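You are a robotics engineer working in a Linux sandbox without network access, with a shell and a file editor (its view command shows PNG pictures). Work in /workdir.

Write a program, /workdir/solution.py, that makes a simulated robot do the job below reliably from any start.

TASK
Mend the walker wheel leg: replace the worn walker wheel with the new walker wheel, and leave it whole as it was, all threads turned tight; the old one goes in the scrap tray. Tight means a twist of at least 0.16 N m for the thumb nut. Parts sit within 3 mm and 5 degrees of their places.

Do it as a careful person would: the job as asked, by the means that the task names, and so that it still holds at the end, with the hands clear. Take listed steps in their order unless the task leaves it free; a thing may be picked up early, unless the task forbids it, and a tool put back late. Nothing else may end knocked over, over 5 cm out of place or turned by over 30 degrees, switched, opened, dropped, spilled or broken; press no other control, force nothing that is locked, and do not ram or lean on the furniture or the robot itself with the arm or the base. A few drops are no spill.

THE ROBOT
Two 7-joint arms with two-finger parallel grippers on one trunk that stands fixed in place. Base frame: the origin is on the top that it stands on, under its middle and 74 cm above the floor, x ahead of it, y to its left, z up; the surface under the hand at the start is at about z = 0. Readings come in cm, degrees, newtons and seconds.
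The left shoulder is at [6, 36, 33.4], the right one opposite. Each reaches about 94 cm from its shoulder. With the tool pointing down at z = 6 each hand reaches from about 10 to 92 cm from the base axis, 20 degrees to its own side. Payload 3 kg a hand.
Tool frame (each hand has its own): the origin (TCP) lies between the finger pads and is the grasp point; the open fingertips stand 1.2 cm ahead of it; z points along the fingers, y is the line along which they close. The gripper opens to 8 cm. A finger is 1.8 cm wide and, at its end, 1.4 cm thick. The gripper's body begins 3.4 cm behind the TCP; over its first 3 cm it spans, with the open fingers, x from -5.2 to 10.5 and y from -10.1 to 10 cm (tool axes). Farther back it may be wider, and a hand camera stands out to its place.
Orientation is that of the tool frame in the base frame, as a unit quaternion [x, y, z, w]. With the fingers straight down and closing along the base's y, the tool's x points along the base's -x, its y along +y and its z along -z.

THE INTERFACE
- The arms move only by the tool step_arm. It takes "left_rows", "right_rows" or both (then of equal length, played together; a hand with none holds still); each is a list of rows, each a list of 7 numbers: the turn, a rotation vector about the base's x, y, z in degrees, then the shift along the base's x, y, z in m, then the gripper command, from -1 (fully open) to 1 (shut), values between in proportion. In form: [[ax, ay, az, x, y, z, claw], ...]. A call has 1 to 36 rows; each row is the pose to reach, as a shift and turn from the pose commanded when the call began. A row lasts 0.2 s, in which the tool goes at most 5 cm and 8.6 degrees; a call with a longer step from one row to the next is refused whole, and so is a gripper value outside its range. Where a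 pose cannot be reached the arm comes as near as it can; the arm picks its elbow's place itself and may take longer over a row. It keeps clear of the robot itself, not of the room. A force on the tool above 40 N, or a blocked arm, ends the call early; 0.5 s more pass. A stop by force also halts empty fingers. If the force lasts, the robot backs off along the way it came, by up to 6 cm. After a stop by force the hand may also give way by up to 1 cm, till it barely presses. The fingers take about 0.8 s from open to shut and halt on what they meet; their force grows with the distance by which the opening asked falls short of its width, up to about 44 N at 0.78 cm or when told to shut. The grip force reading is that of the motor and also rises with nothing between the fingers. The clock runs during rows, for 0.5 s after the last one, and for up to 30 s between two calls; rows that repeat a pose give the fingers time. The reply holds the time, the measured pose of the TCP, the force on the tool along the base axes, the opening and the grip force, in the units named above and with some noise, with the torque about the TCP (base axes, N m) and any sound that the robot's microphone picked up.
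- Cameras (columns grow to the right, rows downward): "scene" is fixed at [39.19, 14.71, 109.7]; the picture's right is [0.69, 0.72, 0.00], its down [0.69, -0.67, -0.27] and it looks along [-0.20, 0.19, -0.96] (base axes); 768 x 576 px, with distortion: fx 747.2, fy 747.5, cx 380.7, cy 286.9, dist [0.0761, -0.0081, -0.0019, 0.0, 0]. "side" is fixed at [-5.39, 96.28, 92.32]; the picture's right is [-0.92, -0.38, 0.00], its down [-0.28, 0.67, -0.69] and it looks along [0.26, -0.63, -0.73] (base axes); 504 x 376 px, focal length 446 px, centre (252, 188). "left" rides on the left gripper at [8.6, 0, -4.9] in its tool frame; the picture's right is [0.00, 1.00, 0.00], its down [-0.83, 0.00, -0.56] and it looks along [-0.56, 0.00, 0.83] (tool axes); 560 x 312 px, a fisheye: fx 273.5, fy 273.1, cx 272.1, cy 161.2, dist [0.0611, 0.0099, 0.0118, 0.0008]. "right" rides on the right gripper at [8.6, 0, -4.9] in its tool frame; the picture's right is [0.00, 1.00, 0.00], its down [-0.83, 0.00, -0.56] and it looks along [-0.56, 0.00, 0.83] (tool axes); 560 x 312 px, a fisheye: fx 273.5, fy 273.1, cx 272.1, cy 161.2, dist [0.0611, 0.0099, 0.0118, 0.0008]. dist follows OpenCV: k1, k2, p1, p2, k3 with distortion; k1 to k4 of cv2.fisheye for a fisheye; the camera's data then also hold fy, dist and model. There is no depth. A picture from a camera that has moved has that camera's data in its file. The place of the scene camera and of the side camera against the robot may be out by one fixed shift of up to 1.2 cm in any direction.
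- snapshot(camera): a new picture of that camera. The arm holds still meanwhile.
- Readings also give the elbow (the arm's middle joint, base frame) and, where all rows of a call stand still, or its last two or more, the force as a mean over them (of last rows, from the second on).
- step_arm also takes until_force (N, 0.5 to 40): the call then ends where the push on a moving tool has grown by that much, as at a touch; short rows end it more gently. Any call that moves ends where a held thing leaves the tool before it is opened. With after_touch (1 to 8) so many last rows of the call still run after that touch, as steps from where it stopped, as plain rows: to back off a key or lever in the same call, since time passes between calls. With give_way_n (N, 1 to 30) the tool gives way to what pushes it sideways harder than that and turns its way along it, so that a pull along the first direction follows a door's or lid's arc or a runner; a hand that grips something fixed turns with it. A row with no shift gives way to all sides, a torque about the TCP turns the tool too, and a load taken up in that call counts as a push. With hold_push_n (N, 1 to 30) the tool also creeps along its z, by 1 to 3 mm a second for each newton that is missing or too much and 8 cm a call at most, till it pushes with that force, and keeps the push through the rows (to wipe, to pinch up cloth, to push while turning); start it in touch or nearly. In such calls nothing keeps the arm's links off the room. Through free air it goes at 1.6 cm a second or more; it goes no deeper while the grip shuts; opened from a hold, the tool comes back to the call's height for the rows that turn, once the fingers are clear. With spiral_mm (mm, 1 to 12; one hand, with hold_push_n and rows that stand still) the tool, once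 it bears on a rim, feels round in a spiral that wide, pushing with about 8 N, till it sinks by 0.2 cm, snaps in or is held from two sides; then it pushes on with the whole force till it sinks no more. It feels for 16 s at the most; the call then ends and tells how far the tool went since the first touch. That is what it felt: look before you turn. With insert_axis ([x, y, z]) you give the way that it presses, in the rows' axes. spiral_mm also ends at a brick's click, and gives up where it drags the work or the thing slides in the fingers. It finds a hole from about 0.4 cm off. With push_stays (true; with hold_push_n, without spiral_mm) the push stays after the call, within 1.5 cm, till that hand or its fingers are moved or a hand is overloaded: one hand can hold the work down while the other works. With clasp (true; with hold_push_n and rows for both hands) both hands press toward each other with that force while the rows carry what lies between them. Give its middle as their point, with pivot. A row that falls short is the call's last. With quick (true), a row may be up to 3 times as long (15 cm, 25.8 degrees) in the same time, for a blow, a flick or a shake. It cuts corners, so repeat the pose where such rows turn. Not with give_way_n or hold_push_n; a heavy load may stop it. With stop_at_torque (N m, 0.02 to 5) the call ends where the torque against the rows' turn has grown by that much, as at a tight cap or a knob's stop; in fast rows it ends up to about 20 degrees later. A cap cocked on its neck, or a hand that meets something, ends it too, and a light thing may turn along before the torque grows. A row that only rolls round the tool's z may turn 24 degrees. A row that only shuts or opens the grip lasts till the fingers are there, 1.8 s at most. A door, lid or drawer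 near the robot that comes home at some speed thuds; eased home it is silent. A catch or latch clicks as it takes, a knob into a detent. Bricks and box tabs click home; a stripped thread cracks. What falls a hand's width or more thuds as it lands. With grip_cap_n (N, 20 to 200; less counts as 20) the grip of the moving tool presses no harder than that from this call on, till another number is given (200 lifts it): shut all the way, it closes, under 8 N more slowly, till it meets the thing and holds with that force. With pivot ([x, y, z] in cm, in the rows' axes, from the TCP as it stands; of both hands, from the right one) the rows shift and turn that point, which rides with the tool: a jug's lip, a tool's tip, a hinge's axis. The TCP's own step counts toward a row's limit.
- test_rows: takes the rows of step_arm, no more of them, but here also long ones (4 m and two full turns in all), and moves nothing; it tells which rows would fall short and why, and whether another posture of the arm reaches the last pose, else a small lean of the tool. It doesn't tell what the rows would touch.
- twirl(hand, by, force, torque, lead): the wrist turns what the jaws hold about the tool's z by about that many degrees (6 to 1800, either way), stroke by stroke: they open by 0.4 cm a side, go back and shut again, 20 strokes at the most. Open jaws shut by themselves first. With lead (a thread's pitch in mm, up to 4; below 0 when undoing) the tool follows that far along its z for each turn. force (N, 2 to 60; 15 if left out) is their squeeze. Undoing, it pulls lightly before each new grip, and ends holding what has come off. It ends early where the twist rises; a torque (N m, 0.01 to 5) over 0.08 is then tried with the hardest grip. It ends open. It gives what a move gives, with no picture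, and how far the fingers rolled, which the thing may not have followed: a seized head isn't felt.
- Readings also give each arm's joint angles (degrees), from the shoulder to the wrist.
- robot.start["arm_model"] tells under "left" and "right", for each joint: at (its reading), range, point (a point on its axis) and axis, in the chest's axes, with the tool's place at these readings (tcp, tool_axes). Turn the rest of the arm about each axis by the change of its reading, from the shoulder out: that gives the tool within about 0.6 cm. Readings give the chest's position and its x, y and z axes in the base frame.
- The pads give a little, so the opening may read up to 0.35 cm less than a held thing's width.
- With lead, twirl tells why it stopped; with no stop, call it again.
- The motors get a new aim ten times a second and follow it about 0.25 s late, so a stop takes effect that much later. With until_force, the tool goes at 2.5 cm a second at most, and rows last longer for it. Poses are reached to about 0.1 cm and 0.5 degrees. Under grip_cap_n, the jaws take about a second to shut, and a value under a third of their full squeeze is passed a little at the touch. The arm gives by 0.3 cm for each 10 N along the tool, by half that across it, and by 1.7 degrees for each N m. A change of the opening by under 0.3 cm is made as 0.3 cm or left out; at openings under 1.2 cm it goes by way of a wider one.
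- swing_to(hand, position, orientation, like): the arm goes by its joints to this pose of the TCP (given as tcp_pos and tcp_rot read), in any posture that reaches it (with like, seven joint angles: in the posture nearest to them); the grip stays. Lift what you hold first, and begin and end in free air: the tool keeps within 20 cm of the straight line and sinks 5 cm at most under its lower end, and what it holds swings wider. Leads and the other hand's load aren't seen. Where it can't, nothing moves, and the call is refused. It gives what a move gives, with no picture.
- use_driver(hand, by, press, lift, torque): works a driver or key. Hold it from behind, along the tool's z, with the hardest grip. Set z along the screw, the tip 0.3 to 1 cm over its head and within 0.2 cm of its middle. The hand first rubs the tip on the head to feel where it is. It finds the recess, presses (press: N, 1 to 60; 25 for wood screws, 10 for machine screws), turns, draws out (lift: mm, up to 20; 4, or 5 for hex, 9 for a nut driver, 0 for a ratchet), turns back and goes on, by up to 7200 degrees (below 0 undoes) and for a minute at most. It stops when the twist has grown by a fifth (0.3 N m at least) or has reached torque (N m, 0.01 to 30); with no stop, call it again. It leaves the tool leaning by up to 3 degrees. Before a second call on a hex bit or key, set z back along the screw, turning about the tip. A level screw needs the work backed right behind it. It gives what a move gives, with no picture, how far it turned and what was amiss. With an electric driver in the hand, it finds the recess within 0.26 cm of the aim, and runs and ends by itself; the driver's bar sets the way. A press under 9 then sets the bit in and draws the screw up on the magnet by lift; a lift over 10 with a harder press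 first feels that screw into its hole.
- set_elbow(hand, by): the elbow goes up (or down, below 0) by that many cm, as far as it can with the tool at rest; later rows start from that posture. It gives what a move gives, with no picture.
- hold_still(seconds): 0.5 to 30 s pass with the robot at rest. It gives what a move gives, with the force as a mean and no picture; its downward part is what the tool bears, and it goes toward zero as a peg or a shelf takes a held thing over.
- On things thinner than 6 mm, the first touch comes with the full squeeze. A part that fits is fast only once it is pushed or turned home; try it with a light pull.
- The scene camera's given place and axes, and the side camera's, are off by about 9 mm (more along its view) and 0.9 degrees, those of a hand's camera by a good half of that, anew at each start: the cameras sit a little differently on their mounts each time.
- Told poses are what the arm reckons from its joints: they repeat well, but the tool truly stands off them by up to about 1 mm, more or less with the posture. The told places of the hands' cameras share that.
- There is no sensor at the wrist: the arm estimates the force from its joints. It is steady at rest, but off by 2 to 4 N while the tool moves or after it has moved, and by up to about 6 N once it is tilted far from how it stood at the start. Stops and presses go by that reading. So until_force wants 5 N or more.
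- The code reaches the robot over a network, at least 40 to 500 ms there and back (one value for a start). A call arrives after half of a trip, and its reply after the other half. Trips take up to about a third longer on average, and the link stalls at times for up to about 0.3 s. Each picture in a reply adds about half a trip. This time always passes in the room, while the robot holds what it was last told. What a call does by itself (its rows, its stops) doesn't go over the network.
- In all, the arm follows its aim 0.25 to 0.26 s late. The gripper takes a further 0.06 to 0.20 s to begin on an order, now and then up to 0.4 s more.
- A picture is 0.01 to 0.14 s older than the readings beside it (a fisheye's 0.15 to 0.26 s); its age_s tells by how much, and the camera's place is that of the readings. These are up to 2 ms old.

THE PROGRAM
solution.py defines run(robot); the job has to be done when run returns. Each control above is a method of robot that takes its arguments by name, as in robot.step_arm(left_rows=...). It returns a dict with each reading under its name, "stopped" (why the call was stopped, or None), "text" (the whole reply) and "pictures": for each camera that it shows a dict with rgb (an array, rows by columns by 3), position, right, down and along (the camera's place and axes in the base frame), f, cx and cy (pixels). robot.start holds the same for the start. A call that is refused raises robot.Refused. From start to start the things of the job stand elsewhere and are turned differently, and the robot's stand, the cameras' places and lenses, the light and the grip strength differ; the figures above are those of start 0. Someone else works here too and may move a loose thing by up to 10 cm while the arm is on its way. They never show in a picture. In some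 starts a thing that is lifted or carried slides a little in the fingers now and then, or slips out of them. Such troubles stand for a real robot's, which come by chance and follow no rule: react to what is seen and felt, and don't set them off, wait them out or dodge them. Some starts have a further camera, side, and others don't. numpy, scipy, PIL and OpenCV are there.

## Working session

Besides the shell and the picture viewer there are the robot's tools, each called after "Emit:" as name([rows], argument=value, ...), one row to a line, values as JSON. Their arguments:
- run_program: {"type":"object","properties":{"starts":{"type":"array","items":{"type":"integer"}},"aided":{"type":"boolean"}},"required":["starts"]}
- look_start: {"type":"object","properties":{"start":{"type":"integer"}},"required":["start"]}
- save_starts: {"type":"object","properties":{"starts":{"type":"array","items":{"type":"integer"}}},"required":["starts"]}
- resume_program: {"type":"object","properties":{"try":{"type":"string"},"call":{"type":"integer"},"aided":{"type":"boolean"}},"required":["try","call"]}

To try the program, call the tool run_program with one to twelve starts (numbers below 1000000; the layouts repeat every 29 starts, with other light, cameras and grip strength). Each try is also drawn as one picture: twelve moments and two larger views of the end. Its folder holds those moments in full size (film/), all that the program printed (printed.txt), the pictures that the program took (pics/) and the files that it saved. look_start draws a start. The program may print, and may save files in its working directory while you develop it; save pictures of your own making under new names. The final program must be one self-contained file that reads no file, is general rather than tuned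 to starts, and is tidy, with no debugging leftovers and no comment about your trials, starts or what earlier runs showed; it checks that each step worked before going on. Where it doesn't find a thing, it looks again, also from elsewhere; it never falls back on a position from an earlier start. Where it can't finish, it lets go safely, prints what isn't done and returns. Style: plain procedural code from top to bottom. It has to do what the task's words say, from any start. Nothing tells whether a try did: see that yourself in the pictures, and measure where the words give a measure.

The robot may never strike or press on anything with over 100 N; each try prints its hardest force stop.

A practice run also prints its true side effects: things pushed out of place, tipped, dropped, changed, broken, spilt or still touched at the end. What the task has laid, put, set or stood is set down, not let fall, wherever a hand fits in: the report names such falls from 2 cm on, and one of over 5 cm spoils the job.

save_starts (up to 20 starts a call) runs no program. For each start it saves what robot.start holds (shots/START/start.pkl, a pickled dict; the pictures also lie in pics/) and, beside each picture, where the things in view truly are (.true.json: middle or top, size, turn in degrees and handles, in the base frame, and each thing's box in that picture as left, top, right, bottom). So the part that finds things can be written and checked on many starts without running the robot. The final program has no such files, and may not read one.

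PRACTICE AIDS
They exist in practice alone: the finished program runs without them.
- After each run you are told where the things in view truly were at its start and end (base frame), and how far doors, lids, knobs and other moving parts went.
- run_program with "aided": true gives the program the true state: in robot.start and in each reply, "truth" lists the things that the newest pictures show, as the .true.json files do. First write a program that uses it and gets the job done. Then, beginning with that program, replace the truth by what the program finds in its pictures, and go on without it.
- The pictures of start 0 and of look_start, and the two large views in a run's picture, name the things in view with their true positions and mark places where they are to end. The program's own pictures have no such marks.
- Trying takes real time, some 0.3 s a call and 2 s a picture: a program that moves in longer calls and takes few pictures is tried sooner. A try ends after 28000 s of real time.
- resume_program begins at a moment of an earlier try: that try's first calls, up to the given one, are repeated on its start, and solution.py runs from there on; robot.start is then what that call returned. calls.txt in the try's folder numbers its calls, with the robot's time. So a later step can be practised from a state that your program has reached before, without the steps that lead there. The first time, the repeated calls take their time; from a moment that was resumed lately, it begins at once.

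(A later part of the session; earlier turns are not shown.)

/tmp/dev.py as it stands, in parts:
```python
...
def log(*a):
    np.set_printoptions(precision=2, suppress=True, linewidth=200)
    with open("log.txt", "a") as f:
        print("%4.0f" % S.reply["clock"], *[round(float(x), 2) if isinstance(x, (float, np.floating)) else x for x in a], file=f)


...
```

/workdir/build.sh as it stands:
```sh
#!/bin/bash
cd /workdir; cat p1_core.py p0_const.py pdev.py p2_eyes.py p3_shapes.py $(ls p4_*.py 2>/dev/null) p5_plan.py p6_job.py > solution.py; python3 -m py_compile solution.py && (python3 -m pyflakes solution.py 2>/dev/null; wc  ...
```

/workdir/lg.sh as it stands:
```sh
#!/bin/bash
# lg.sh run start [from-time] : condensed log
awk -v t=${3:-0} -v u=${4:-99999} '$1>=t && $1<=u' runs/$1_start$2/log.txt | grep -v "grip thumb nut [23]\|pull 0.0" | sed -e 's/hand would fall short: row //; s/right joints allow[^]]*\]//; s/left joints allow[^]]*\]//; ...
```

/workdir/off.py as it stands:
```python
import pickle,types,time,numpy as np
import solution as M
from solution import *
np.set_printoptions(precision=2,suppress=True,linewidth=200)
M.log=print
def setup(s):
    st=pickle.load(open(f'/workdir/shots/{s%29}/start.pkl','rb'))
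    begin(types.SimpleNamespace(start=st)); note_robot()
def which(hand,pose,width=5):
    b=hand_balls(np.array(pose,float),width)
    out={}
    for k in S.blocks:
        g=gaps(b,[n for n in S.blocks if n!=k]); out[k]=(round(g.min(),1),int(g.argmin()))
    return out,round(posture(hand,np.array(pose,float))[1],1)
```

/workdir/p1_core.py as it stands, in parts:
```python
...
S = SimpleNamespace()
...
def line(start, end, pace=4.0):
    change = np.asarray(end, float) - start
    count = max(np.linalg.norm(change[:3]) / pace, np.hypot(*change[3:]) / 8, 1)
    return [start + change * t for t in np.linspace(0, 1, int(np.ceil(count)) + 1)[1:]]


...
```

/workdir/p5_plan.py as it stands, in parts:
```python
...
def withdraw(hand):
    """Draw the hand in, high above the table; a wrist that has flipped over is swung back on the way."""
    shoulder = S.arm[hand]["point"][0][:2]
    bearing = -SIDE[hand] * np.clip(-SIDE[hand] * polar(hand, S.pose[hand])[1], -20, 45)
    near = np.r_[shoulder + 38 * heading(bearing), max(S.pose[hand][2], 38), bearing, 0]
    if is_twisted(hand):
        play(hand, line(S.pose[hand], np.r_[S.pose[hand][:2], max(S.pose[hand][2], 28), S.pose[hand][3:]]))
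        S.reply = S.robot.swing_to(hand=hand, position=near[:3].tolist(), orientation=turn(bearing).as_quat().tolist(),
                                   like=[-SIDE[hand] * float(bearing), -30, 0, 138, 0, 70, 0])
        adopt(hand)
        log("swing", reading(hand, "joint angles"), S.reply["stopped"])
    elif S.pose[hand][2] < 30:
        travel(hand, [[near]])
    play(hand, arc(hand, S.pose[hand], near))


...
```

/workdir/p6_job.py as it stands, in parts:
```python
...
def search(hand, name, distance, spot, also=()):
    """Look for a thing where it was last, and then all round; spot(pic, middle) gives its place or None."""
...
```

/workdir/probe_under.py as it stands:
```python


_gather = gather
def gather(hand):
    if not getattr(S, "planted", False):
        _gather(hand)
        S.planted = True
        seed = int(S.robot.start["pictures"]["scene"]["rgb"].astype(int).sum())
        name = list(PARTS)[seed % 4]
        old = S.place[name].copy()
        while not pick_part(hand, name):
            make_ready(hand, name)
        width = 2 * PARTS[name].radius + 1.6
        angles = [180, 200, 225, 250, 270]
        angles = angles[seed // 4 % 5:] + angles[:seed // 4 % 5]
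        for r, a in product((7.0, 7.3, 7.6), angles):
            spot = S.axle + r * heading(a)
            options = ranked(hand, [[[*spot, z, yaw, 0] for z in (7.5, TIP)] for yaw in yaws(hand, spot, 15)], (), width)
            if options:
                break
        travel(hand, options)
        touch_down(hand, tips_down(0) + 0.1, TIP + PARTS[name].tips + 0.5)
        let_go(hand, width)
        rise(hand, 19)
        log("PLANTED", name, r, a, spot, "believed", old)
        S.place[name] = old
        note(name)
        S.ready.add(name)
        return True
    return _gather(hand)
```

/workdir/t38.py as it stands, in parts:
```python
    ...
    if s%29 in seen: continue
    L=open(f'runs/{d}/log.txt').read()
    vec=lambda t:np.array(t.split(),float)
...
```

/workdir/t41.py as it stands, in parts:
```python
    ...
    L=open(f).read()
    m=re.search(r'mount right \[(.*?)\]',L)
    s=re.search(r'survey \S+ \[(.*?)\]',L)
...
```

Emit:
resume_program(try="052_start227", call=181)

```text
start 227: the program ran to its end; ended at 356 s after 33 calls; force stops 0; side effects: none; picture: runs/053_start227/film.png
truly, at the start (base frame, cm): new walker wheel middle [5.9, -18.8, 1.7], turned 86.0 degrees; spacer bush middle [36.0, 4.0, 10.5], turned -90.0 degrees; axle washer middle [36.0, 4.0, 11.3], turned -90.0 degrees; thumb nut middle [36.0, 4.0, 12.2], turned -90.0 degrees; axle cap middle [36.0, 4.0, 14.1], turned -90.0 degrees; worn walker wheel middle [36.0, 4.0, 8.1], turned -90.0 degrees; scrap top [40.6, -22.2, 0.4], turned -105.0 degrees; wheel leaflet middle [57.7, 18.2, 13.3], turned -95.0 degrees; scrap tray middle [40.6, -22.2, 1.8], turned -105.0 degrees; knurled knob middle [41.0, -41.0, 1.0], turned -90.0 degrees; window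 lid middle [33.0, -42.5, 1.2], turned -90.0 degrees
truly, at the end (base frame, cm): new walker wheel middle [5.9, -18.8, 1.7], turned 86.0 degrees; spacer bush middle [28.1, -5.8, 0.7], turned -129.0 degrees; axle washer middle [12.1, 14.0, 0.1], turned -61.0 degrees; thumb nut middle [14.1, 4.0, 0.7], turned 142.0 degrees; axle cap middle [21.7, -0.6, 0.9], turned -113.0 degrees; worn walker wheel middle [40.7, -22.3, 2.1], turned -92.0 degrees; scrap top [40.6, -22.2, 0.4], turned -105.0 degrees; scrap tray middle [40.6, -22.2, 1.8], turned -105.0 degrees; peg board middle [23.5, 20.0, 0.9], turned -90.0 degrees; wheel leaflet middle [57.7, 18.2, 13.3], turned -95.0 degrees; window lid middle [33.0, -42.5, 1.2], turned -90.0 degrees; knurled knob middle [41.0, -41.0, 1.0], turned -90.0 degrees
None
 310 part spacer 0.71 [35.5  -1.44  0.7 ]
 322 pose spacer 0.81 [35.56 -1.53  0.61] [-0.03 -0.08 -1.  ] 4
 322 search spacer [35.58 -1.52  0.  ] [35.56 -1.53 -0.09]
 338 fetch spacer [ 35.56  -1.53   1.52  71.75 -16.  ] 1.4 [35.55 -1.64  2.3 ]
 339 grip spacer 1.83 [35.55 -1.62  2.33]
 352 parked spacer [28.09 -5.88  2.37] [ 83.45 -20.71] 5.5 0
```

```bash
cd /workdir && ./build.sh && cat probe_under.py >> solution.py
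```

```text
1665 solution.py
```

Emit:
run_program(starts=[205,213,216,222,224,229])

```text
start 205: the program ran to its end; ended at 1238 s after 711 calls; force stops 0; side effects: none; picture: runs/054_start205/film.png
truly, at the start (base frame, cm): new walker wheel middle [24.0, 8.3, 1.7], turned -161.0 degrees; spacer bush middle [36.0, 14.0, 10.5], turned -90.0 degrees; axle washer middle [36.0, 14.0, 11.3], turned -90.0 degrees; thumb nut middle [36.0, 14.0, 12.2], turned -90.0 degrees; axle cap middle [36.0, 14.0, 14.1], turned -90.0 degrees; worn walker wheel middle [36.0, 14.0, 8.1], turned -90.0 degrees; scrap top [38.2, -12.6, 0.4], turned -109.0 degrees; wheel leaflet middle [56.3, 25.7, 13.3], turned -96.0 degrees; scrap tray middle [38.2, -12.6, 1.8], turned -109.0 degrees
truly, at the end (base frame, cm): new walker wheel middle [36.0, 14.0, 8.1], turned 85.0 degrees; spacer bush middle [36.0, 14.1, 10.5], turned -31.0 degrees; axle washer middle [36.1, 14.0, 11.3], turned -112.0 degrees; thumb nut middle [36.0, 14.0, 12.2], turned -6.0 degrees; axle cap middle [36.0, 14.0, 14.1], turned -51.0 degrees; worn walker wheel middle [38.3, -12.5, 2.1], turned -93.0 degrees; scrap top [38.3, -12.6, 0.4], turned -109.0 degrees; wheel leaflet middle [56.3, 25.7, 13.3], turned -96.0 degrees; peg board middle [23.5, 30.0, 0.9], turned -90.0 degrees; scrap tray middle [38.3, -12.6, 1.8], turned -109.0 degrees
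Done.

start 213: the program ran to its end; ended at 678 s after 407 calls; force stops 0; side effects: none; picture: runs/054_start213/film.png
truly, at the start (base frame, cm): new walker wheel middle [18.9, -8.2, 1.7], turned 137.0 degrees; spacer bush middle [36.0, 4.0, 10.5], turned -90.0 degrees; axle washer middle [36.0, 4.0, 11.3], turned -90.0 degrees; thumb nut middle [36.0, 4.0, 12.2], turned -90.0 degrees; axle cap middle [36.0, 4.0, 14.1], turned -90.0 degrees; worn walker wheel middle [36.0, 4.0, 8.1], turned -90.0 degrees; scrap top [46.3, -19.8, 0.4], turned -73.0 degrees; wheel leaflet middle [56.8, 13.8, 13.3], turned -89.0 degrees; scrap tray middle [46.3, -19.8, 1.8], turned -73.0 degrees; knurled knob middle [41.0, -41.0, 1.0], turned -90.0 degrees; peg board middle [23.5, 20.0, 0.9], turned -90.0 degrees
truly, at the end (base frame, cm): new walker wheel middle [36.1, 4.0, 8.1], turned 134.0 degrees; spacer bush middle [36.0, 4.0, 10.5], turned -93.0 degrees; axle washer middle [36.0, 4.0, 11.3], turned -92.0 degrees; thumb nut middle [36.0, 4.0, 12.2], turned 134.0 degrees; axle cap middle [36.0, 4.0, 14.1], turned -1.0 degrees; worn walker wheel middle [46.2, -19.8, 2.1], turned -1.0 degrees; scrap top [46.3, -19.8, 0.4], turned -73.0 degrees; wheel leaflet middle [56.8, 13.8, 13.3], turned -89.0 degrees; peg board middle [23.5, 20.0, 0.9], turned -90.0 degrees; scrap tray middle [46.3, -19.8, 1.8], turned -73.0 degrees
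Done.

start 216: the program ran to its end; ended at 1788 s after 984 calls; force stops 1, the hardest at 40 N; side effects: none; picture: runs/054_start216/film.png
truly, at the start (base frame, cm): new walker wheel middle [22.7, -5.5, 1.7], turned -28.0 degrees; spacer bush middle [36.0, 4.0, 10.5], turned -90.0 degrees; axle washer middle [36.0, 4.0, 11.3], turned -90.0 degrees; thumb nut middle [36.0, 4.0, 12.2], turned -90.0 degrees; axle cap middle [36.0, 4.0, 14.1], turned -90.0 degrees; worn walker wheel middle [36.0, 4.0, 8.1], turned -90.0 degrees; scrap top [51.5, -20.1, 0.4], turned -127.0 degrees; wheel leaflet middle [58.7, 21.1, 13.3], turned -87.0 degrees; scrap tray middle [51.5, -20.1, 1.8], turned -127.0 degrees; peg board middle [23.5, 20.0, 0.9], turned -90.0 degrees; tablet stand middle [78.1, 41.7, 54.5], turned 85.0 degrees; knurled knob middle [41.0, -41.0, 1.0], turned -90.0 degrees
truly, at the end (base frame, cm): new walker wheel middle [36.0, 4.0, 8.1], turned -60.0 degrees; spacer bush middle [36.0, 4.1, 10.5], turned -31.0 degrees; axle washer middle [36.0, 4.1, 11.3], turned -93.0 degrees; thumb nut middle [36.0, 4.0, 12.2], turned 143.0 degrees; axle cap middle [36.0, 4.0, 14.1], turned -106.0 degrees; worn walker wheel middle [51.6, -20.2, 2.1], turned -94.0 degrees; scrap top [51.5, -20.1, 0.4], turned -127.0 degrees; wheel leaflet middle [58.7, 21.1, 13.3], turned -87.0 degrees; peg board middle [23.5, 20.0, 0.9], turned -90.0 degrees; scrap tray middle [51.5, -20.1, 1.8], turned -127.0 degrees
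Done.

start 222: the program ran to its end; ended at 2019 s after 1029 calls; force stops 1, the hardest at 40 N; side effects: none; picture: runs/054_start222/film.png
truly, at the start (base frame, cm): new walker wheel middle [20.9, -25.8, 1.7], turned 86.0 degrees; spacer bush middle [36.0, -6.0, 10.5], turned -90.0 degrees; axle washer middle [36.0, -6.0, 11.3], turned -90.0 degrees; thumb nut middle [36.0, -6.0, 12.2], turned -90.0 degrees; axle cap middle [36.0, -6.0, 14.1], turned -90.0 degrees; worn walker wheel middle [36.0, -6.0, 8.1], turned -90.0 degrees; scrap top [49.0, -29.1, 0.4], turned -116.0 degrees; wheel leaflet middle [54.7, 5.4, 13.3], turned -90.0 degrees; scrap tray middle [49.0, -29.1, 1.8], turned -116.0 degrees; knurled knob middle [41.0, -51.0, 1.0], turned -90.0 degrees
truly, at the end (base frame, cm): new walker wheel middle [36.0, -5.9, 8.1], turned 93.0 degrees; spacer bush middle [36.0, -5.9, 10.5], turned -84.0 degrees; axle washer middle [35.9, -5.9, 11.3], turned 98.0 degrees; thumb nut middle [36.0, -6.0, 12.2], turned 112.0 degrees; axle cap middle [36.0, -6.0, 14.1], turned 73.0 degrees; worn walker wheel middle [48.8, -29.1, 2.1], turned 155.0 degrees; scrap top [49.0, -29.1, 0.4], turned -116.0 degrees; wheel leaflet middle [54.7, 5.4, 13.3], turned -90.0 degrees; peg board middle [23.5, 10.0, 0.9], turned -90.0 degrees; scrap tray middle [49.0, -29.1, 1.8], turned -116.0 degrees
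Done.

start 224: the program ran to its end; ended at 2675 s after 1404 calls; force stops 0; side effects: none; picture: runs/054_start224/film.png
truly, at the start (base frame, cm): new walker wheel middle [17.2, 2.3, 1.7], turned -35.0 degrees; spacer bush middle [31.0, 9.0, 10.5], turned -90.0 degrees; axle washer middle [31.0, 9.0, 11.3], turned -90.0 degrees; thumb nut middle [31.0, 9.0, 12.2], turned -90.0 degrees; axle cap middle [31.0, 9.0, 14.1], turned -90.0 degrees; worn walker wheel middle [31.0, 9.0, 8.1], turned -90.0 degrees; scrap top [36.4, -17.6, 0.4], turned -98.0 degrees; wheel leaflet middle [50.6, 27.7, 13.3], turned -92.0 degrees; scrap tray middle [36.4, -17.6, 1.8], turned -98.0 degrees
truly, at the end (base frame, cm): new walker wheel middle [31.0, 9.0, 8.1], turned -175.0 degrees; spacer bush middle [31.0, 9.0, 10.5], turned -85.0 degrees; axle washer middle [31.0, 8.9, 11.3], turned 145.0 degrees; thumb nut middle [31.0, 9.0, 12.2], turned 140.0 degrees; axle cap middle [31.0, 9.0, 14.1], turned -47.0 degrees; worn walker wheel middle [36.4, -17.6, 2.1], turned -90.0 degrees; scrap top [36.4, -17.6, 0.4], turned -98.0 degrees; wheel leaflet middle [50.6, 27.7, 13.3], turned -92.0 degrees; peg board middle [18.5, 25.0, 0.9], turned -90.0 degrees; scrap tray middle [36.4, -17.6, 1.8], turned -98.0 degrees
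Done.

start 229: the program ran to its end; ended at 2375 s after 1156 calls; force stops 0; side effects: none; picture: runs/054_start229/film.png
truly, at the start (base frame, cm): new walker wheel middle [19.5, -14.9, 1.7], turned 172.0 degrees; spacer bush middle [36.0, 4.0, 10.5], turned -90.0 degrees; axle washer middle [36.0, 4.0, 11.3], turned -90.0 degrees; thumb nut middle [36.0, 4.0, 12.2], turned -90.0 degrees; axle cap middle [36.0, 4.0, 14.1], turned -90.0 degrees; worn walker wheel middle [36.0, 4.0, 8.1], turned -90.0 degrees; scrap top [39.0, -14.6, 0.4], turned 7.0 degrees; wheel leaflet middle [61.9, 14.5, 13.3], turned -90.0 degrees; scrap tray middle [39.0, -14.6, 1.8], turned 7.0 degrees
truly, at the end (base frame, cm): new walker wheel middle [36.0, 4.0, 8.1], turned 96.0 degrees; spacer bush middle [36.1, 4.0, 10.5], turned 93.0 degrees; axle washer middle [36.1, 4.0, 11.3], turned -31.0 degrees; thumb nut middle [36.0, 4.0, 12.2], turned 46.0 degrees; axle cap middle [36.0, 4.0, 14.1], turned -100.0 degrees; worn walker wheel middle [39.0, -14.7, 2.1], turned -90.0 degrees; scrap top [39.0, -14.6, 0.4], turned 7.0 degrees; scrap tray middle [39.0, -14.6, 1.8], turned 7.0 degrees; wheel leaflet middle [61.9, 14.5, 13.3], turned -90.0 degrees; peg board middle [23.5, 20.0, 0.9], turned -90.0 degrees
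Done.
```

```bash
cd /workdir; for s in 205 213 216 222 224 229; do echo "== $s"; grep -E "PLANTED|UNDO|TROUBLE|SLIP|fetch|laid|parked|twirl|pull|seat|stopped" runs/054_start$s/log.txt | cut -c1-130 | sed 's/  */ /g' | awk '/PLANTED/{p=1} p'; done
```

```text
== 205
 311 PLANTED thumb nut 7.3 270 [35.96 6.63] believed [7.92 9.87 0. ]
 342 seat [35.96 13.97 6.46]
 548 TROUBLE the right arm finds no clear way
 587 TROUBLE the right arm finds no clear way
 610 TROUBLE the right arm finds no clear way
 617 UNDO the right arm finds no clear way
 696 parked washer [23.96 -2.02 1.3 ] [-12.88 0. ] 7 0
 727 parked spacer [14.02 7.92 1.34] [214.55 -0.25] 7 0
 767 laid [ 1.94 16.01 0. ] [ 1.96 15.93 0. ]
 821 fetch thumb nut [ 36.01 6.61 1.64 234.85 0. ] 0.0 [36.01 6.64 1.65]
 838 parked thumb nut [15.97 -0.06 1.63] [149.62 0.52] 7 0
 873 seat [35.94 13.92 6.38]
1026 pull 0.0
1115 twirl ['fingers rolled: 281.0', 'strokes: 4', 'stopped: the twist at the wrist rose to the torque asked for'] the twist at th
1128 twirl ['fingers rolled: 1.0', 'strokes: 2', 'stopped: the twist at the wrist rose to the torque asked for'] the twist at the 
1182 parked axle cap [13.93 14.01 1.7 ] [96. 0.] 7 0
== 213
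 308 PLANTED axle cap 7.0 180 [28.96 3.9 ] believed [14.06 5.89 0. ]
 341 seat [35.99 3.88 6.4 ]
 469 pull 0.0
 554 twirl ['fingers rolled: 293.0', 'strokes: 4', 'stopped: the twist at the wrist rose to the torque asked for'] the twist at th
 567 twirl ['fingers rolled: 2.0', 'strokes: 2', 'stopped: the twist at the wrist rose to the torque asked for'] the twist at the 
 599 fetch axle cap [ 28.49 3.89 1.55 180.15 47. ] 0.7 [28.49 3.88 1.62]
 616 parked axle cap [19.93 1.92 1.69] [145.24 43.84] 5.5 0
== 216
 320 PLANTED washer 7.0 180 [29.04 4.08] believed [16.07 16.09 0. ]
 348 seat [36.06 4.06 6.37]
 571 TROUBLE the right arm finds no clear way
 595 TROUBLE the right arm finds no clear way
 616 TROUBLE the right arm finds no clear way
 623 UNDO the right arm finds no clear way
 732 parked spacer [42.04 -7.92 1.48] [142.66 0. ] 5.5 0
 759 laid [ 32. -17.92 0. ] [ 32.04 -17.92 0. ]
 853 fetch washer [29.1 4.14 1.1 0.1 0. ] 0.0 [29.1 4.12 1.24]
 854 STOP stopped in row 1 (right hand): the force on the tool passed its limit at 40 N (the readings are from after the stop); th
 944 fetch washer [29.15 3.23 1.1 -0.52 0. ] 0.0 [29.14 3.26 1.25]
 960 parked washer [15.99 16.02 1.33] [ 4.09 -4.43] 7 0
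 996 seat [36.06 4.04 6.37]
1166 parked thumb nut [ 8.11 14.16 1.37] [222.66 0. ] 7 0
1231 parked thumb nut [ 8. 14.14 1.37] [117.66 0. ] 7 0
1304 parked thumb nut [ 8. 14.09 1.34] [117.33 0.06] 7 0
1387 parked thumb nut [ 7.99 14.11 1.3 ] [102.66 0. ] 7 0
1464 parked thumb nut [ 8.07 14.18 1.41] [117.66 0. ] 7 0
1540 parked thumb nut [ 8.08 14.12 1.26] [102.91 0.16] 7 0
1622 pull 0.0
1712 twirl ['fingers rolled: 282.0', 'strokes: 4', 'stopped: the twist at the wrist rose to the torque asked for'] the twist at th
1725 twirl ['fingers rolled: 2.0', 'strokes: 2', 'stopped: the twist at the wrist rose to the torque asked for'] the twist at the 
1782 STOP stopped in row 13 (right hand): the force on the tool changed by as much as was asked; the commanded pose now lies on th
== 222
 325 PLANTED washer 7.0 180 [28.83 -5.97] believed [13.85 -3.98 0. ]
 392 seat [35.85 -5.97 6.35]
 527 fetch washer [ 28.14 -5.96 1.3 173.06 47. ] 0.7 [28.13 -6. 1.48]
 550 TROUBLE the right arm finds no clear way
 772 TROUBLE the right arm finds no clear way
1000 TROUBLE the right arm finds no clear way
1007 UNDO the right arm finds no clear way
1286 parked spacer [15.86 16.02 1.28] [19.11 -0.15] 7 0
1317 laid [ 20.67 -25.76 0.01] [ 20.63 -25.77 0. ]
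1411 fetch washer [ 29.45 -6.34 1.3 186.22 47. ] 0.0 [29.43 -6.33 1.5 ]
1412 STOP stopped in row 2 (right hand): the force on the tool passed its limit at 40 N (the readings are from after the stop); th
1509 fetch washer [ 29.54 -6.19 1.3 171.16 47. ] 0.7 [29.55 -6.18 1.5 ]
1538 parked washer [ 33.84 -17.97 1.55] [-57.09 42.46] 0 0
1598 seat [35.88 -5.99 6.43]
1686 fetch washer [ 33.46 -17.64 1.27 93.74 -16. ] 0.0 [ 33.42 -17.66 1.42]
1710 parked washer [13.83 -6. 1.43] [150.36 -8.42] 5.5 0
1851 pull 0.0
1944 twirl ['fingers rolled: 293.0', 'strokes: 4', 'stopped: the twist at the wrist rose to the torque asked for'] the twist at th
1958 twirl ['fingers rolled: 1.0', 'strokes: 2', 'stopped: the twist at the wrist rose to the torque asked for'] the twist at the 
== 224
 368 PLANTED thumb nut 7.0 180 [24.05 8.98] believed [51.01 -5.11 0. ]
 409 seat [31.02 9.01 6.37]
 798 TROUBLE the thumb nut was not found
1112 TROUBLE the thumb nut was not found
1398 TROUBLE the thumb nut was not found
1407 UNDO the thumb nut was not found
1804 parked washer [51.06 -5.02 1.28] [94.51 0. ] 7 0
1837 parked spacer [39.11 -2.99 1.5 ] [89.92 0.16] 5.5 0
1886 laid [-0.87 17.03 -0.11] [-0.95 16.98 0. ]
2179 fetch thumb nut [24.08 8.96 1.58 8.09 0. ] 0.0 [24.13 8.93 1.65]
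2204 parked thumb nut [ 53.05 -15.05 1.66] [159.38 -1.75] 7 0
2322 seat [31.05 8.96 6.4 ]
2505 pull 0.0
2596 twirl ['fingers rolled: 314.0', 'strokes: 4', 'stopped: the twist at the wrist rose to the torque asked for'] the twist at th
2610 twirl ['fingers rolled: 2.0', 'strokes: 2', 'stopped: the twist at the wrist rose to the torque asked for'] the twist at the 
2668 STOP stopped in row 14 (right hand): the force on the tool changed by as much as was asked; the commanded pose now lies on th
== 229
 346 PLANTED axle cap 7.0 180 [29.12 4.02] believed [20.16 2.06 0. ]
 381 seat [36.11 4.04 6.41]
 539 pull 0.0
 642 twirl ['fingers rolled: 282.0', 'strokes: 4', 'stopped: the twist at the wrist rose to the torque asked for'] the twist at th
 661 twirl ['fingers rolled: 62.0', 'strokes: 2', 'stopped: the twist at the wrist rose to the torque asked for'] the twist at the
1094 TROUBLE the axle cap was not found
1469 TROUBLE the axle cap was not found
1498 TROUBLE the right arm finds no clear way
1504 UNDO the right arm finds no clear way
1762 pull 0.0
1775 pull 0.0
1789 pull 0.43
1809 parked thumb nut [20.12 0.01 1.32] [23.18 0.11] 7 0
1842 parked washer [12.1 10.06 1.34] [232.43 0. ] 7 0
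1878 parked spacer [16.16 6. 1.46] [166.45 -0.13] 7 0
1910 laid [ 19.56 -14.7 -0.04] [ 19.52 -14.78 0. ]
1959 fetch axle cap [29.08 4.13 1.37 15.11 0. ] 0.0 [29.12 4.17 1.46]
2026 seat [36.11 3.96 6.4 ]
2182 pull 0.01
2289 twirl ['fingers rolled: 425.0', 'strokes: 5', 'stopped: the twist at the wrist rose to the torque asked for'] the twist at th
2305 twirl ['fingers rolled: 36.0', 'strokes: 2', 'stopped: the twist at the wrist rose to the torque asked for'] the twist at the
```

```bash
cd /workdir && W=170 ./lg.sh 054 216 840 1640; echo; W=170 ./lg.sh 054 222 1400 1720
```

```text
 853 fetch washer [29.1 4.14 1.1 0.1 0. ] 0.0 [29.1 4.12 1.24]
 854 STOP stopped in row 1 (right hand): the force on the tool passed its limit at 40 N ; ["", 'stops so far: 1, the hardest at 40 N'] [29.09 4.15 1.49] 0.0
 854 grip washer 0.0 [29.09 4.15 1.49]
 859 part axle cap 0.85 [14.13 8.09 0.72]
 869 pose axle cap 0.87 [14.13 8.17 0.75] [ 0.03 -0. 1. ] 4
 869 search axle cap [14.16 8.11 0. ] [14.13 8.17 0.02]
 877 part thumb nut 0.64 [ 8.19 14.17 0.86]
 901 pose thumb nut 0.68 [ 8.18 14.2 0.82] [-0. -0.04 1. ] 4
 901 search thumb nut [ 8.19 14.18 0. ] [ 8.18 14.2 -0.05]
 908 part washer 0.97 [29.12 3.23 0.12]
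 925 pose washer 0.84 [29.15 3.23 0.11] [-0.08 0.04 -1. ] 4
 925 search washer [29.1 4.14 0. ] [29.15 3.23 -0.02]
 944 fetch washer [29.15 3.23 1.1 -0.52 0. ] 0.0 [29.14 3.26 1.25]
 946 grip washer 2.64 [29.17 3.28 1.24]
 960 parked washer [15.99 16.02 1.33] [ 4.09 -4.43] 7 0
 972 wheel new wheel 0.46 [ 32.04 -18.12 2.25]
 972 fit new wheel [ 32.03 -17.97 2.25 0.21 -0.22] right [ 40.04 -17.92 12.75 99.81 34. ] [ 32.04 -17.92 3.75 99.81 34. ]
 977 grip new wheel 2.82 [ 32.04 -17.98 3.75]
 984 held wheel 0.58 [ 0.01 -0.02 -0.05 0.43 -0.14]
 996 seat [36.06 4.04 6.37]
 999 mounted [36.09 4.05 8.67 -0.1 0.38]
1003 part spacer 0.88 [42.2 -7.83 0.7 ]
1003 fit spacer [42.14 -7.81 0. 0. 0. ] 0.81 0.1 [ 42.05 -7.79 1.2 128.07 0. ]
1012 ref spacer 1.48 [-0.05 0.02 -0.12] 0.64 [0.03 1.48 1.6 ]
1014 grip spacer 1.89 [42.16 -7.83 1.47]
1019 held [ 1.6 -0.15 0. ] 0.8
1026 helix [ 0.41 0.15 -3.6 ] [-0.2 2.4 1.4]
1032 down spacer 9.77
1039 part washer 0.95 [16.08 16.11 0.12]
1051 pose washer 0.84 [16.02 16.12 -0.01] [ 0.02 -0.03 -1. ] 4
1051 search washer [15.99 16.02 0. ] [16.02 16.12 -0.13]
1064 part washer 0.69 [15.97 16.08 0.12]
1064 fit washer [16.02 16.08 0. 0. 0. ] 0.6 0.05 [16.02 16.12 1.2 4.13 0. ]
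1075 ref washer 1.24 [-0.03 0.02 -0.01] 0.66 [0.03 1.24 1.25]
1076 grip washer 2.64 [15.99 16.14 1.24]
1084 held [-0.58 -0.41 0. ] 0.81
1089 helix [ 0.37 -0.15 -4.4 ] [-0.3 1.5 0.1]
1094 down washer 11.21
1102 part thumb nut 0.65 [ 8.12 14.14 0.86]
1119 pose thumb nut 0.76 [ 8.18 14.13 0.8 ] [-0.01 0.02 1. ] 4
1119 search thumb nut [ 8.18 14.2 0. ] [ 8.18 14.13 -0.06]
1124 part thumb nut 0.76 [ 8.23 14.18 0.86]
1124 fit thumb nut [ 8.19 14.16 0. 0. 0. ] 0.78 0.03 [ 8.18 14.13 1.2 237.51 0. ]
1131 ref thumb nut 1.32 [-0. -0.06 -0.07] 0.61 [0.05 1.32 1.39]
1142 held [ 1.7 -0.04 0. ] 0.55
1147 helix [ 0.62 -0.49 -3.1 ] [-1.5 1.2 3.6]
1148 down thumb nut 13.93
1150 TEST 17 (row 10: the robot's body; 2.5 c AP [ 8.04 14.08 7.5 102.66 0. ]
1150 TEST 17 (row 10: the robot's body; 1.1 c AP [ 8.04 14.08 7.5 102.66 0. ]
1150 TEST 18 (row 11: the robot's body; 2.0 c AP [ 8.04 14.08 7.5 117.66 0. ]
1150 TEST 19 (row 12: the robot's body; 2.5 c AP [ 8.04 14.08 7.5 117.66 0. ]
1166 parked thumb nut [ 8.11 14.16 1.37] [222.66 0. ] 7 0
1170 part thumb nut 0.82 [ 8.14 14.19 0.86]
1194 pose thumb nut 0.74 [ 8.07 14.14 0.82] [-0.05 -0.02 1. ] 4
1194 search thumb nut [ 8.11 14.16 0. ] [ 8.07 14.14 -0.05]
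1199 part thumb nut 0.75 [ 8.06 14.13 0.86]
1199 fit thumb nut [ 8.08 14.13 0. 0. 0. ] 0.74 0.02 [ 8.07 14.14 1.2 237.63 0. ]
1206 ref thumb nut 1.46 [-0.01 -0.09 -0.1 ] 0.59 [0.04 1.46 1.56]
1217 held [ 3.61 -0.05 0. ] 0.46
1217 TEST 17 (row 10: the robot's body; 2.5 c AP [ 8.04 14.08 7.5 102.66 0. ]
1217 TEST 17 (row 10: the robot's body; 2.3 c AP [ 8.04 14.08 7.5 102.66 0. ]
1217 TEST 18 (row 11: the robot's body; 2.0 c AP [ 8.04 14.08 7.5 117.66 0. ]
1231 parked thumb nut [ 8. 14.14 1.37] [117.66 0. ] 7 0
1239 part thumb nut 0.82 [ 8.03 14.32 0.86]
1262 pose thumb nut 0.73 [ 8.05 14.3 0.85] [-0. 0.04 1. ] 4
1262 search thumb nut [ 8. 14.14 0. ] [ 8.05 14.3 -0.01]
1269 part thumb nut 0.69 [ 8.03 14.28 0.86]
1269 fit thumb nut [ 8.06 14.26 0. 0. 0. ] 0.68 0.04 [ 8.05 14.3 1.2 222.66 0. ]
1279 ref thumb nut 1.37 [-0.09 -0.06 -0.09] 0.5 [-0.02 1.37 1.46]
1289 held [ 3.29 -0.2 0. ] 0.5
1304 parked thumb nut [ 8. 14.09 1.34] [117.33 0.06] 7 0
1312 part thumb nut 0.77 [ 8.13 14.22 0.86]
1338 pose thumb nut 0.71 [ 8.07 14.17 0.84] [-0.1 0. 1. ] 4
1338 search thumb nut [ 8. 14.09 0. ] [ 8.07 14.17 -0.03]
1344 part thumb nut 0.71 [ 8.04 14.14 0.86]
1344 fit thumb nut [ 8.03 14.16 0. 0. 0. ] 0.65 0.04 [ 8.07 14.17 1.2 237.64 0. ]
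1354 ref thumb nut 1.41 [ 0. -0.06 -0.04] 0.58 [0.04 1.41 1.45]
1364 held [3.55 0.23 0. ] 0.48
1370 helix [-0.29 0.01 -3.7 ] [-0.4 1.6 2.2]
1371 down thumb nut 13.87
1387 parked thumb nut [ 7.99 14.11 1.3 ] [102.66 0. ] 7 0
1395 part thumb nut 0.76 [ 8. 14.27 0.86]
1415 pose thumb nut 0.77 [ 8.02 14.24 0.88] [0.01 0.05 1. ] 4
1415 search thumb nut [ 8. 14.11 0. ] [ 8.02 14.24 0.01]
1422 part thumb nut 0.72 [ 8.08 14.21 0.86]
1422 fit thumb nut [ 8.03 14.26 0. 0. 0. ] 0.68 0.03 [ 8.02 14.24 1.2 237.7 0. ]
1429 ref thumb nut 1.38 [-0.01 -0.07 -0.06] 0.56 [0.02 1.38 1.44]
1440 held [2.62 0.11 0. ] 0.5
1448 helix [ 0.08 -0.52 -3.2 ] [-2.4 0.5 4. ]
1449 down thumb nut 13.92
1464 parked thumb nut [ 8.07 14.18 1.41] [117.66 0. ] 7 0
1471 part thumb nut 0.93 [ 8.1 14.37 0.86]
1487 pose thumb nut 0.76 [ 8.15 14.28 0.85] [-0.08 0.03 1. ] 4
1487 search thumb nut [ 8.07 14.18 0. ] [ 8.15 14.28 -0.02]
1494 part thumb nut 0.67 [ 8.12 14.35 0.86]
1494 fit thumb nut [ 8.14 14.32 0. 0. 0. ] 0.62 0.04 [ 8.15 14.28 1.2 222.56 0. ]
1504 ref thumb nut 1.39 [-0.09 -0.1 -0.1 ] 0.54 [0. 1.39 1.49]
1514 held [ 2.77 -0.09 0. ] 0.53
1523 helix [-0.18 -0.35 -3.3 ] [-1.7 -1.4 3. ]
1524 down thumb nut 13.97
1540 parked thumb nut [ 8.08 14.12 1.26] [102.91 0.16] 7 0
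1547 part thumb nut 0.6 [ 8.11 14.24 0.86]
1562 pose thumb nut 0.71 [ 8.04 14.31 0.86] [ 0.01 -0.06 1. ] 4
1562 search thumb nut [ 8.01 14.14 0. ] [ 8.04 14.31 -0.01]
1568 part thumb nut 0.73 [ 8.02 14.29 0.86]
1568 fit thumb nut [ 8.05 14.27 0. 0. 0. ] 0.74 0.05 [ 8.04 14.31 1.2 237.67 0. ]
1575 ref thumb nut 1.39 [ 0.01 -0.1 -0.11] 0.59 [-0.01 1.39 1.5 ]
1586 held [ 2.78 -0.18 0. ] 0.54
1594 helix [ 0.29 -0.08 -3. ] [0.3 0.5 3.8]
1599 down thumb nut 12.29

1411 fetch washer [ 29.45 -6.34 1.3 186.22 47. ] 0.0 [29.43 -6.33 1.5 ]
1412 STOP stopped in row 2 (right hand): the force on the tool passed its limit at 40 N ; ["", 'stops so far: 1, the hardest at 40 N'] [29.05 -6.4 1.75] 0.0
1412 grip washer 0.0 [29.05 -6.4 1.75]
1423 swing [ 40.7 -31.9 3.8 142.5 2.2 69.3 -1.8] None
1427 part axle cap 0.92 [13.78 4.13 0.72]
1438 pose axle cap 0.91 [13.79 4.12 0.7 ] [ 0.01 -0. 1. ] 4
1438 search axle cap [13.75 4.09 0. ] [13.79 4.12 -0.02]
1445 part thumb nut 0.9 [11.64 11.95 0.86]
1465 pose thumb nut 0.88 [11.67 11.99 0.87] [-0.05 0.02 1. ] 4
1465 search thumb nut [11.66 11.97 0. ] [11.67 11.99 0. ]
1475 part washer 0.96 [30. -6.3 0.12]
1492 pose washer 0.82 [29.93 -6.25 0.09] [ 0.08 -0.02 -1. ] 4
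1492 search washer [29.85 -6.29 0. ] [29.93 -6.25 -0.03]
1509 fetch washer [ 29.54 -6.19 1.3 171.16 47. ] 0.7 [29.55 -6.18 1.5 ]
1511 grip washer 2.48 [29.54 -6.18 1.5 ]
1513 narrow robot 0.74 -0.79 16.37
1513 TEST 22 (row 6: the robot's body; 2.2 cm NCP [ 1.83 14.03 7.5 139.76 42.46]
1538 parked washer [ 33.84 -17.97 1.55] [-57.09 42.46] 0 0
1547 swing [ 31.8 -31.8 1. 142.5 0.5 69.2 -0.4] None
1564 wheel new wheel 0.46 [ 20.63 -25.77 2.25]
1564 fit new wheel [ 20.75 -25.85 2.24 0.38 1.21] left [ 28.63 -25.77 12.75 -21.67 34. ] [ 20.63 -25.77 3.75 -21.67 34. ]
1573 grip new wheel 2.74 [ 20.76 -25.81 3.68]
1580 held wheel 0.55 [-0.01 -0.04 0.08 -0.07 0.3 ]
1598 seat [35.88 -5.99 6.43]
1602 mounted [35.84 -5.96 8.66 0.25 0.59]
1618 part spacer 0.92 [15.86 16.04 0.7 ]
1618 fit spacer [15.81 16.05 0. 0. 0. ] 0.95 0.04 [15.85 16.03 1.2 19.27 0. ]
1625 ref spacer 1.51 [ 0.03 0.02 -0.09] 0.61 [-0.03 1.51 1.6 ]
1627 grip spacer 1.91 [15.82 16.12 1.51]
1634 held [2.02 0.81 0. ] 0.77
1640 helix [ 0.52 -0.29 -4.1 ] [-0.3 -0.2 0.3]
1646 down spacer 9.8
1652 part washer 0.82 [ 33.52 -17.61 0.12]
1668 pose washer 0.78 [ 33.46 -17.64 0.1 ] [-0.02 -0.13 0.99] 4
1668 search washer [ 33.82 -17.95 0. ] [ 33.46 -17.64 -0.03]
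1668 narrow new wheel 1.83 -0.67 -1.79
1686 fetch washer [ 33.46 -17.64 1.27 93.74 -16. ] 0.0 [ 33.42 -17.66 1.42]
1688 grip washer 2.48 [ 33.41 -17.67 1.41]
1690 narrow robot 5.78 3.28 1.16
1710 parked washer [13.83 -6. 1.43] [150.36 -8.42] 5.5 0
1716 part washer 0.95 [13.86 -6.14 0.12]
```

```bash
cd /workdir && cat > t44.py <<'EOF'
import glob,re,numpy as np,collections
seat={'spacer':10.1,'washer':11.5,'thumb nut':12.6,'axle cap':13.95}
C=collections.Counter(); H=collections.defaultdict(list)
for f in sorted(glob.glob('runs/0[4-9]*/log.txt')):
    L=open(f).read().split('\n'); seq=[]
    for i,l in enumerate(L):
        m=re.search(r'held \[(.*?)\] (\S+)',l)
        if m:
            h=np.array(m[1].split(),float)[:2]
            d=next((re.search(r'down (.*) (\S+)$',x) for x in L[i+1:i+5] if re.search(r'down (.*) (\S+)$',x)),None)
            name=next(re.search(r'ref (.*?) \d',x)[1] for x in L[i::-1] if ' ref ' in x)
            res='doubt' if not d else 'ok' if float(d[2])<seat[d[1]] else 'FAIL'
            C[name,res]+=1; H[name,res].append(h); seq.append((name,res,h.round(1).tolist(),m[2]))
    bad=[s for s in seq if s[1]!='ok']
    if bad: print(f[5:17],bad)
for k in sorted(C): print(k,C[k],np.mean(H[k],0).round(2),np.std(H[k],0).round(2))
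EOF
python3 t44.py
```

```text
040_start168 [('spacer', 'doubt', [4.4, 1.3], '0.73'), ('spacer', 'doubt', [4.0, 1.2], '0.71')]
044_start181 [('spacer', 'FAIL', [-0.7, -0.5], '0.56')]
044_start184 [('thumb nut', 'doubt', [3.0, 0.5], '0.42')]
044_start197 [('axle cap', 'doubt', [-3.3, 0.3], '0.53')]
048_start188 [('spacer', 'doubt', [3.3, 0.9], '0.48')]
048_start196 [('spacer', 'FAIL', [1.5, -0.6], '0.81'), ('spacer', 'doubt', [3.3, -0.8], '0.81')]
049_start201 [('spacer', 'doubt', [3.2, 1.2], '0.72')]
049_start204 [('axle cap', 'doubt', [-3.2, -0.4], '0.41')]
049_start205 [('axle cap', 'doubt', [-4.1, 0.6], '0.41'), ('axle cap', 'doubt', [-3.0, 0.9], '0.53')]
050_start214 [('washer', 'FAIL', [0.2, 0.8], '0.78'), ('washer', 'doubt', [-0.6, 1.4], '0.68')]
050_start215 [('spacer', 'doubt', [3.2, -0.1], '0.8'), ('thumb nut', 'FAIL', [1.4, -0.0], '0.42')]
050_start216 [('thumb nut', 'FAIL', [2.8, -0.5], '0.51')]
051_start233 [('thumb nut', 'FAIL', [1.4, 0.6], '0.61')]
054_start205 [('axle cap', 'doubt', [-6.1, 0.9], '0.48')]
054_start216 [('thumb nut', 'FAIL', [1.7, -0.0], '0.55'), ('thumb nut', 'doubt', [3.6, -0.0], '0.46'), ('thumb nut', 'doubt', [3.3, -0.2], '0.5'), ('thumb nut', 'FAIL', [3.6, 0.2], '0.48'), ('thumb nut', 'FAIL', [2.6, 0.1], '0.5'), ('thumb nut', 'FAIL', [2.8, -0.1], '0.53')]
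('axle cap', 'doubt') 5 [-3.93  0.48] [1.13 0.49]
('axle cap', 'ok') 76 [0.02 0.27] [1.14 0.61]
('spacer', 'FAIL') 2 [ 0.4  -0.55] [1.13 0.06]
('spacer', 'doubt') 6 [3.57 0.61] [0.44 0.8 ]
('spacer', 'ok') 82 [0.94 0.22] [0.93 0.62]
('thumb nut', 'FAIL') 7 [2.32 0.05] [0.77 0.32]
('thumb nut', 'doubt') 3 [3.31 0.08] [0.23 0.3 ]
('thumb nut', 'ok') 78 [0.5  0.24] [1.02 0.63]
('washer', 'FAIL') 1 [0.21 0.8 ] [0. 0.]
('washer', 'doubt') 1 [-0.56  1.41] [0. 0.]
('washer', 'ok') 79 [-0.5   0.25] [0.9  0.59]
```

```bash
cd /workdir && grep snapshot runs/054_start216/calls.txt | awk '$2>1120 && $2<1600' | tr '\n' ';'; ls runs/054_start216/pics | grep png | tr '\n' ' ' | tail -c 1200; cat p4_parts.py
```

```text
627 1124.5 s snapshot;633 1131.2 s snapshot;639 1141.6 s snapshot;656 1170.6 s snapshot;660 1184.5 s snapshot;663 1189.2 s snapshot;666 1194.2 s snapshot;669 1199.5 s snapshot;675 1206.2 s snapshot;681 1216.8 s snapshot;693 1238.8 s snapshot;697 1252.7 s snapshot;700 1258.7 s snapshot;703 1262.6 s snapshot;706 1269.3 s snapshot;715 1279.1 s snapshot;721 1289.0 s snapshot;731 1311.8 s snapshot;735 1328.2 s snapshot;738 1333.2 s snapshot;741 1338.2 s snapshot;744 1344.2 s snapshot;753 1353.8 s snapshot;759 1364.5 s snapshot;772 1395.0 s snapshot;775 1408.0 s snapshot;778 1410.5 s snapshot;781 1415.4 s snapshot;784 1422.7 s snapshot;790 1429.4 s snapshot;796 1439.9 s snapshot;811 1471.5 s snapshot;814 1477.9 s snapshot;817 1483.3 s snapshot;820 1487.5 s snapshot;823 1494.4 s snapshot;832 1504.3 s snapshot;838 1514.3 s snapshot;855 1547.1 s snapshot;858 1553.8 s snapshot;861 1559.8 s snapshot;864 1562.6 s snapshot;867 1568.3 s snapshot;873 1575.2 s snapshot;879 1585.7 s snapshot;right.png 489_right.png 492_right.png 495_right.png 498_right.png 502_right.png 505_right.png 508_right.png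 512_right.png 515_right.png 518_right.png 521_right.png 534_right.png 537_right.png 540_right.png 543_right.png 546_right.png 550_right.png 553_right.png 556_right.png 560_right.png 563_right.png 566_right.png 569_right.png 588_right.png 598_right.png 606_right.png 609_right.png 619_right.png 625_right.png 635_right.png 638_right.png 641_right.png 644_right.png 648_right.png 658_right.png 664_right.png 673_right.png 676_right.png 679_right.png 682_right.png 686_right.png 692_right.png 698_right.png 715_right.png 720_right.png 723_right.png 726_right.png 729_right.png 735_right.png 741_right.png 753_right.png 758_right.png 761_right.png 764_right.png 767_right.png 776_right.png 782_right.png 792_right.png 797_right.png 800_right.png 803_right.png 806_right.png 815_right.png 821_right.png 835_right.png 838_right.png 841_right.png 844_right.png 847_right.png 853_right.png 859_right.png 875_right.png 878_right.png 881_right.png 884_right.png 887_right.png 896_right.png 902_right.png 920_right.png 923_right.png 926_right.png 929_right.png 932_right.png 938_right.png 944_right.png 
# ---------------------------------------------------------------- seeing the small parts

def unit(vectors):
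    return vectors / (np.linalg.norm(vectors, axis=-1, keepdims=True) + 1e-9)


def waist(part):
    """The height of the middle of a part's round side."""
    return (part.foot + part.face) / 2


def outline(part, count):
    """Points on a part's edges, its underside at the origin, and which show from +x above and from +x below."""
    rings = [(part.radius, part.face, 1), (part.radius, part.foot, -1), *part.holes]
    circles = [circle([0, 0, z], radius, count if radius == part.radius else count // 2) for radius, z, _ in rings]
    points, ends = np.vstack(circles), np.repeat([end for *_, end in rings], [len(ring) for ring in circles])
    in_front = (points[:, 0] > 0.4 * part.radius) & (np.arange(len(points)) < 2 * count)
    return points, (ends > 0) | in_front, (ends < 0) | in_front


def on_side(part, places):
    """The points of a part's round side at these (angle, height)."""
    return np.reshape([[*part.radius * heading(angle), z] for angle, z in places], (-1, 3))


def contrast(pic):
    """The picture on a scale that shows steps alike in light and in shade."""
    return 70 * np.log(pic["rgb"].astype(np.float32) + 20)


def rater(pic, part, blur):
    """A function that tells how well the part fits the picture at given middles and axes: on average, and in sum."""
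    gy, gx = np.gradient(cv2.GaussianBlur(contrast(pic), (0, 0), blur), axis=(0, 1))
    slope = gx + 1j * gy
    grain = (slope ** 2).sum(2) / ((abs(slope) ** 2).sum(2) + 9 / blur)
    tone = cv2.blur(colour(pic, part.colour), (3, 3)) * pic.get("open", 1)
    rings, above, below = outline(part, 24)
    heights = np.linspace(part.foot, part.face, 6)[1:-1]
    lines = on_side(part, [*product((-90, 90), heights), *product((-50, -17, 17, 50), heights[::2])])
    grooves = on_side(part, product(range(-60, 61, 15), part.grooves))
    models = [np.vstack([rings, grooves, lines]), np.vstack([ahead(rings), ahead(grooves), lines + 0.001 * UP]),
              circle([0, 0, waist(part)], 0.72 * part.radius, 8)]

    def rate(middles, axes):
        sight = unit(camera(pic)[0] - middles)
        end_on = (sight * axes).sum(1, keepdims=True)
        front = unit(sight - end_on * axes)
        frames = np.stack([front, np.cross(axes, front), axes], 1)
        pixels, onward, body = (project(pic, middles[:, None] + (model - [0, 0, waist(part)]) @ frames) for model in models)
        weights = np.c_[np.where(end_on > 0, above, below), np.repeat(1 - end_on ** 2, len(grooves) + len(lines), 1)]
        agree = (sample(pic, grain, pixels) * (outward(pixels, onward) @ [1, -1j]) ** 2).real
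        agree *= ramp(sample(pic, tone, body).mean(1, keepdims=True), -0.2, 0.5)
        return np.array([np.average(agree, 1, weights), ((agree - 0.3) * weights).sum(1)])

    return rate, tone


def spot_part(pic, part, place, half, lying=False):
    """The best match for a part that stands, or perhaps lies, on the level of place: its score and its middle."""
    rate, tone = rater(pic, part, 1.0)
    step = np.linalg.norm(camera(pic)[0] - place) / pic["f"] * 2
    ticks = np.arange(-half, half + step, step)
    middles = lattice(place[0] + ticks, place[1] + ticks, [place[2] + waist(part)])
    size = int(2 * part.radius / step) | 1
    middles = middles[sample(pic, cv2.blur(tone, (size, size)), project(pic, middles)) > 0.15]
    best = (0.0, place)
    for axis in [UP, *circle([0, 0, 0], 1, 16)[:8 if lying else 0]] if len(middles) else []:
        scores = np.concatenate([rate(some, np.tile(axis, (len(some), 1)))[0]
                                 for some in np.array_split(middles, len(middles) // 4000 + 1)])
        best = max(best, (scores.max(), middles[scores.argmax()]), key=lambda found: found[0])
    return best


def fit_part(pic, part, guess, slack, reaches=(4, 3, 2)):
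    """The place of an upright part's underside and its lean, and the share of its outline that agrees."""
    points, shown, _ = outline(part, 60)
    x, y = camera(pic)[0][:2] - guess[:2]
    points, image = placed(points[shown], [0, 0, np.degrees(np.arctan2(y, x))]), contrast(pic)
    v, agree = fit_round(pic, lambda v, reach: find_edges(pic, image, points, v, reach), guess, np.array(slack), reaches)
    return v, agree / len(points)


def fit_pose(pics, part, guess):
    """How well, with which middle and with which axis, a part fits the pictures; the first shows it at guess.

    One swarm of trial poses starts from each of many directions of the axis.
    """
    chance = np.random.default_rng(0)
    ray = camera(pics[0])[0] - guess
    starts = unit(np.array([axis for axis in product((-1, 0, 1), repeat=3) if any(axis)]))
    swarms, shape = np.arange(len(starts))[:, None], (len(starts), 500)
    middles = guess + chance.uniform(-0.8, 2.5, (*shape, 1)) * ray / ray[2] + chance.normal(0, 0.2, (*shape, 3))
    axes = unit(starts[:, None] + chance.normal(0, 0.2, middles.shape))
    for blur, spread in ((3, 0.15), (2, 0.1), (1.5, 0.08), (1.2, 0.06), (1, 0.04), (1, 0.03), (1, 0.02), (1, 0.01)):
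        rates = [rater(pic, part, blur)[0](middles.reshape(-1, 3), axes.reshape(-1, 3)) for pic in pics]
        scores, gains = np.mean(rates, 0).reshape(2, len(starts), -1)
        at = np.unravel_index(gains.argmax(), gains.shape)
        best = scores[at], middles[at], axes[at]
        kept = swarms, np.repeat(np.argsort(-gains, 1)[:, :6], 20, 1)
        middles = middles[kept] + chance.normal(0, spread, middles[kept].shape)
        axes = unit(axes[kept] + chance.normal(0, 1.2 * spread, middles.shape))
    return best
```

```bash
cd /workdir && cat > t45.py <<'EOF'
import json,glob,sys,re
from off import *
from PIL import Image
d='054_start216'
L=open(f'runs/{d}/log.txt').read()
setup(216); S.mount['right']=np.array(re.search(r'mount right \[(.*?)\]',L)[1].split(),float)[:6]
def load(n):
    f=f'runs/{d}/pics/{n}_right.json'
    p=json.load(open(f)); p['rgb']=np.array(Image.open(f.replace('.json','.png')).convert('RGB')); p['hand']='right'; p['position']=np.array(p['position']); return p
out=[]
for n in (692,698,735,741,853,859,896,902,938,944):
    p=load(n); out.append(cv2.resize(p['rgb'][150:312,190:370],None,fx=3,fy=3,interpolation=cv2.INTER_CUBIC))
    for y in range(0,486,60): cv2.line(out[-1],(0,y),(539,y),(0,255,0),1)
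Image.fromarray(np.vstack([np.hstack(out[i:i+4]) for i in (0,4)])).save('m.png')
EOF
python3 t45.py
```

```text
(no output)
```

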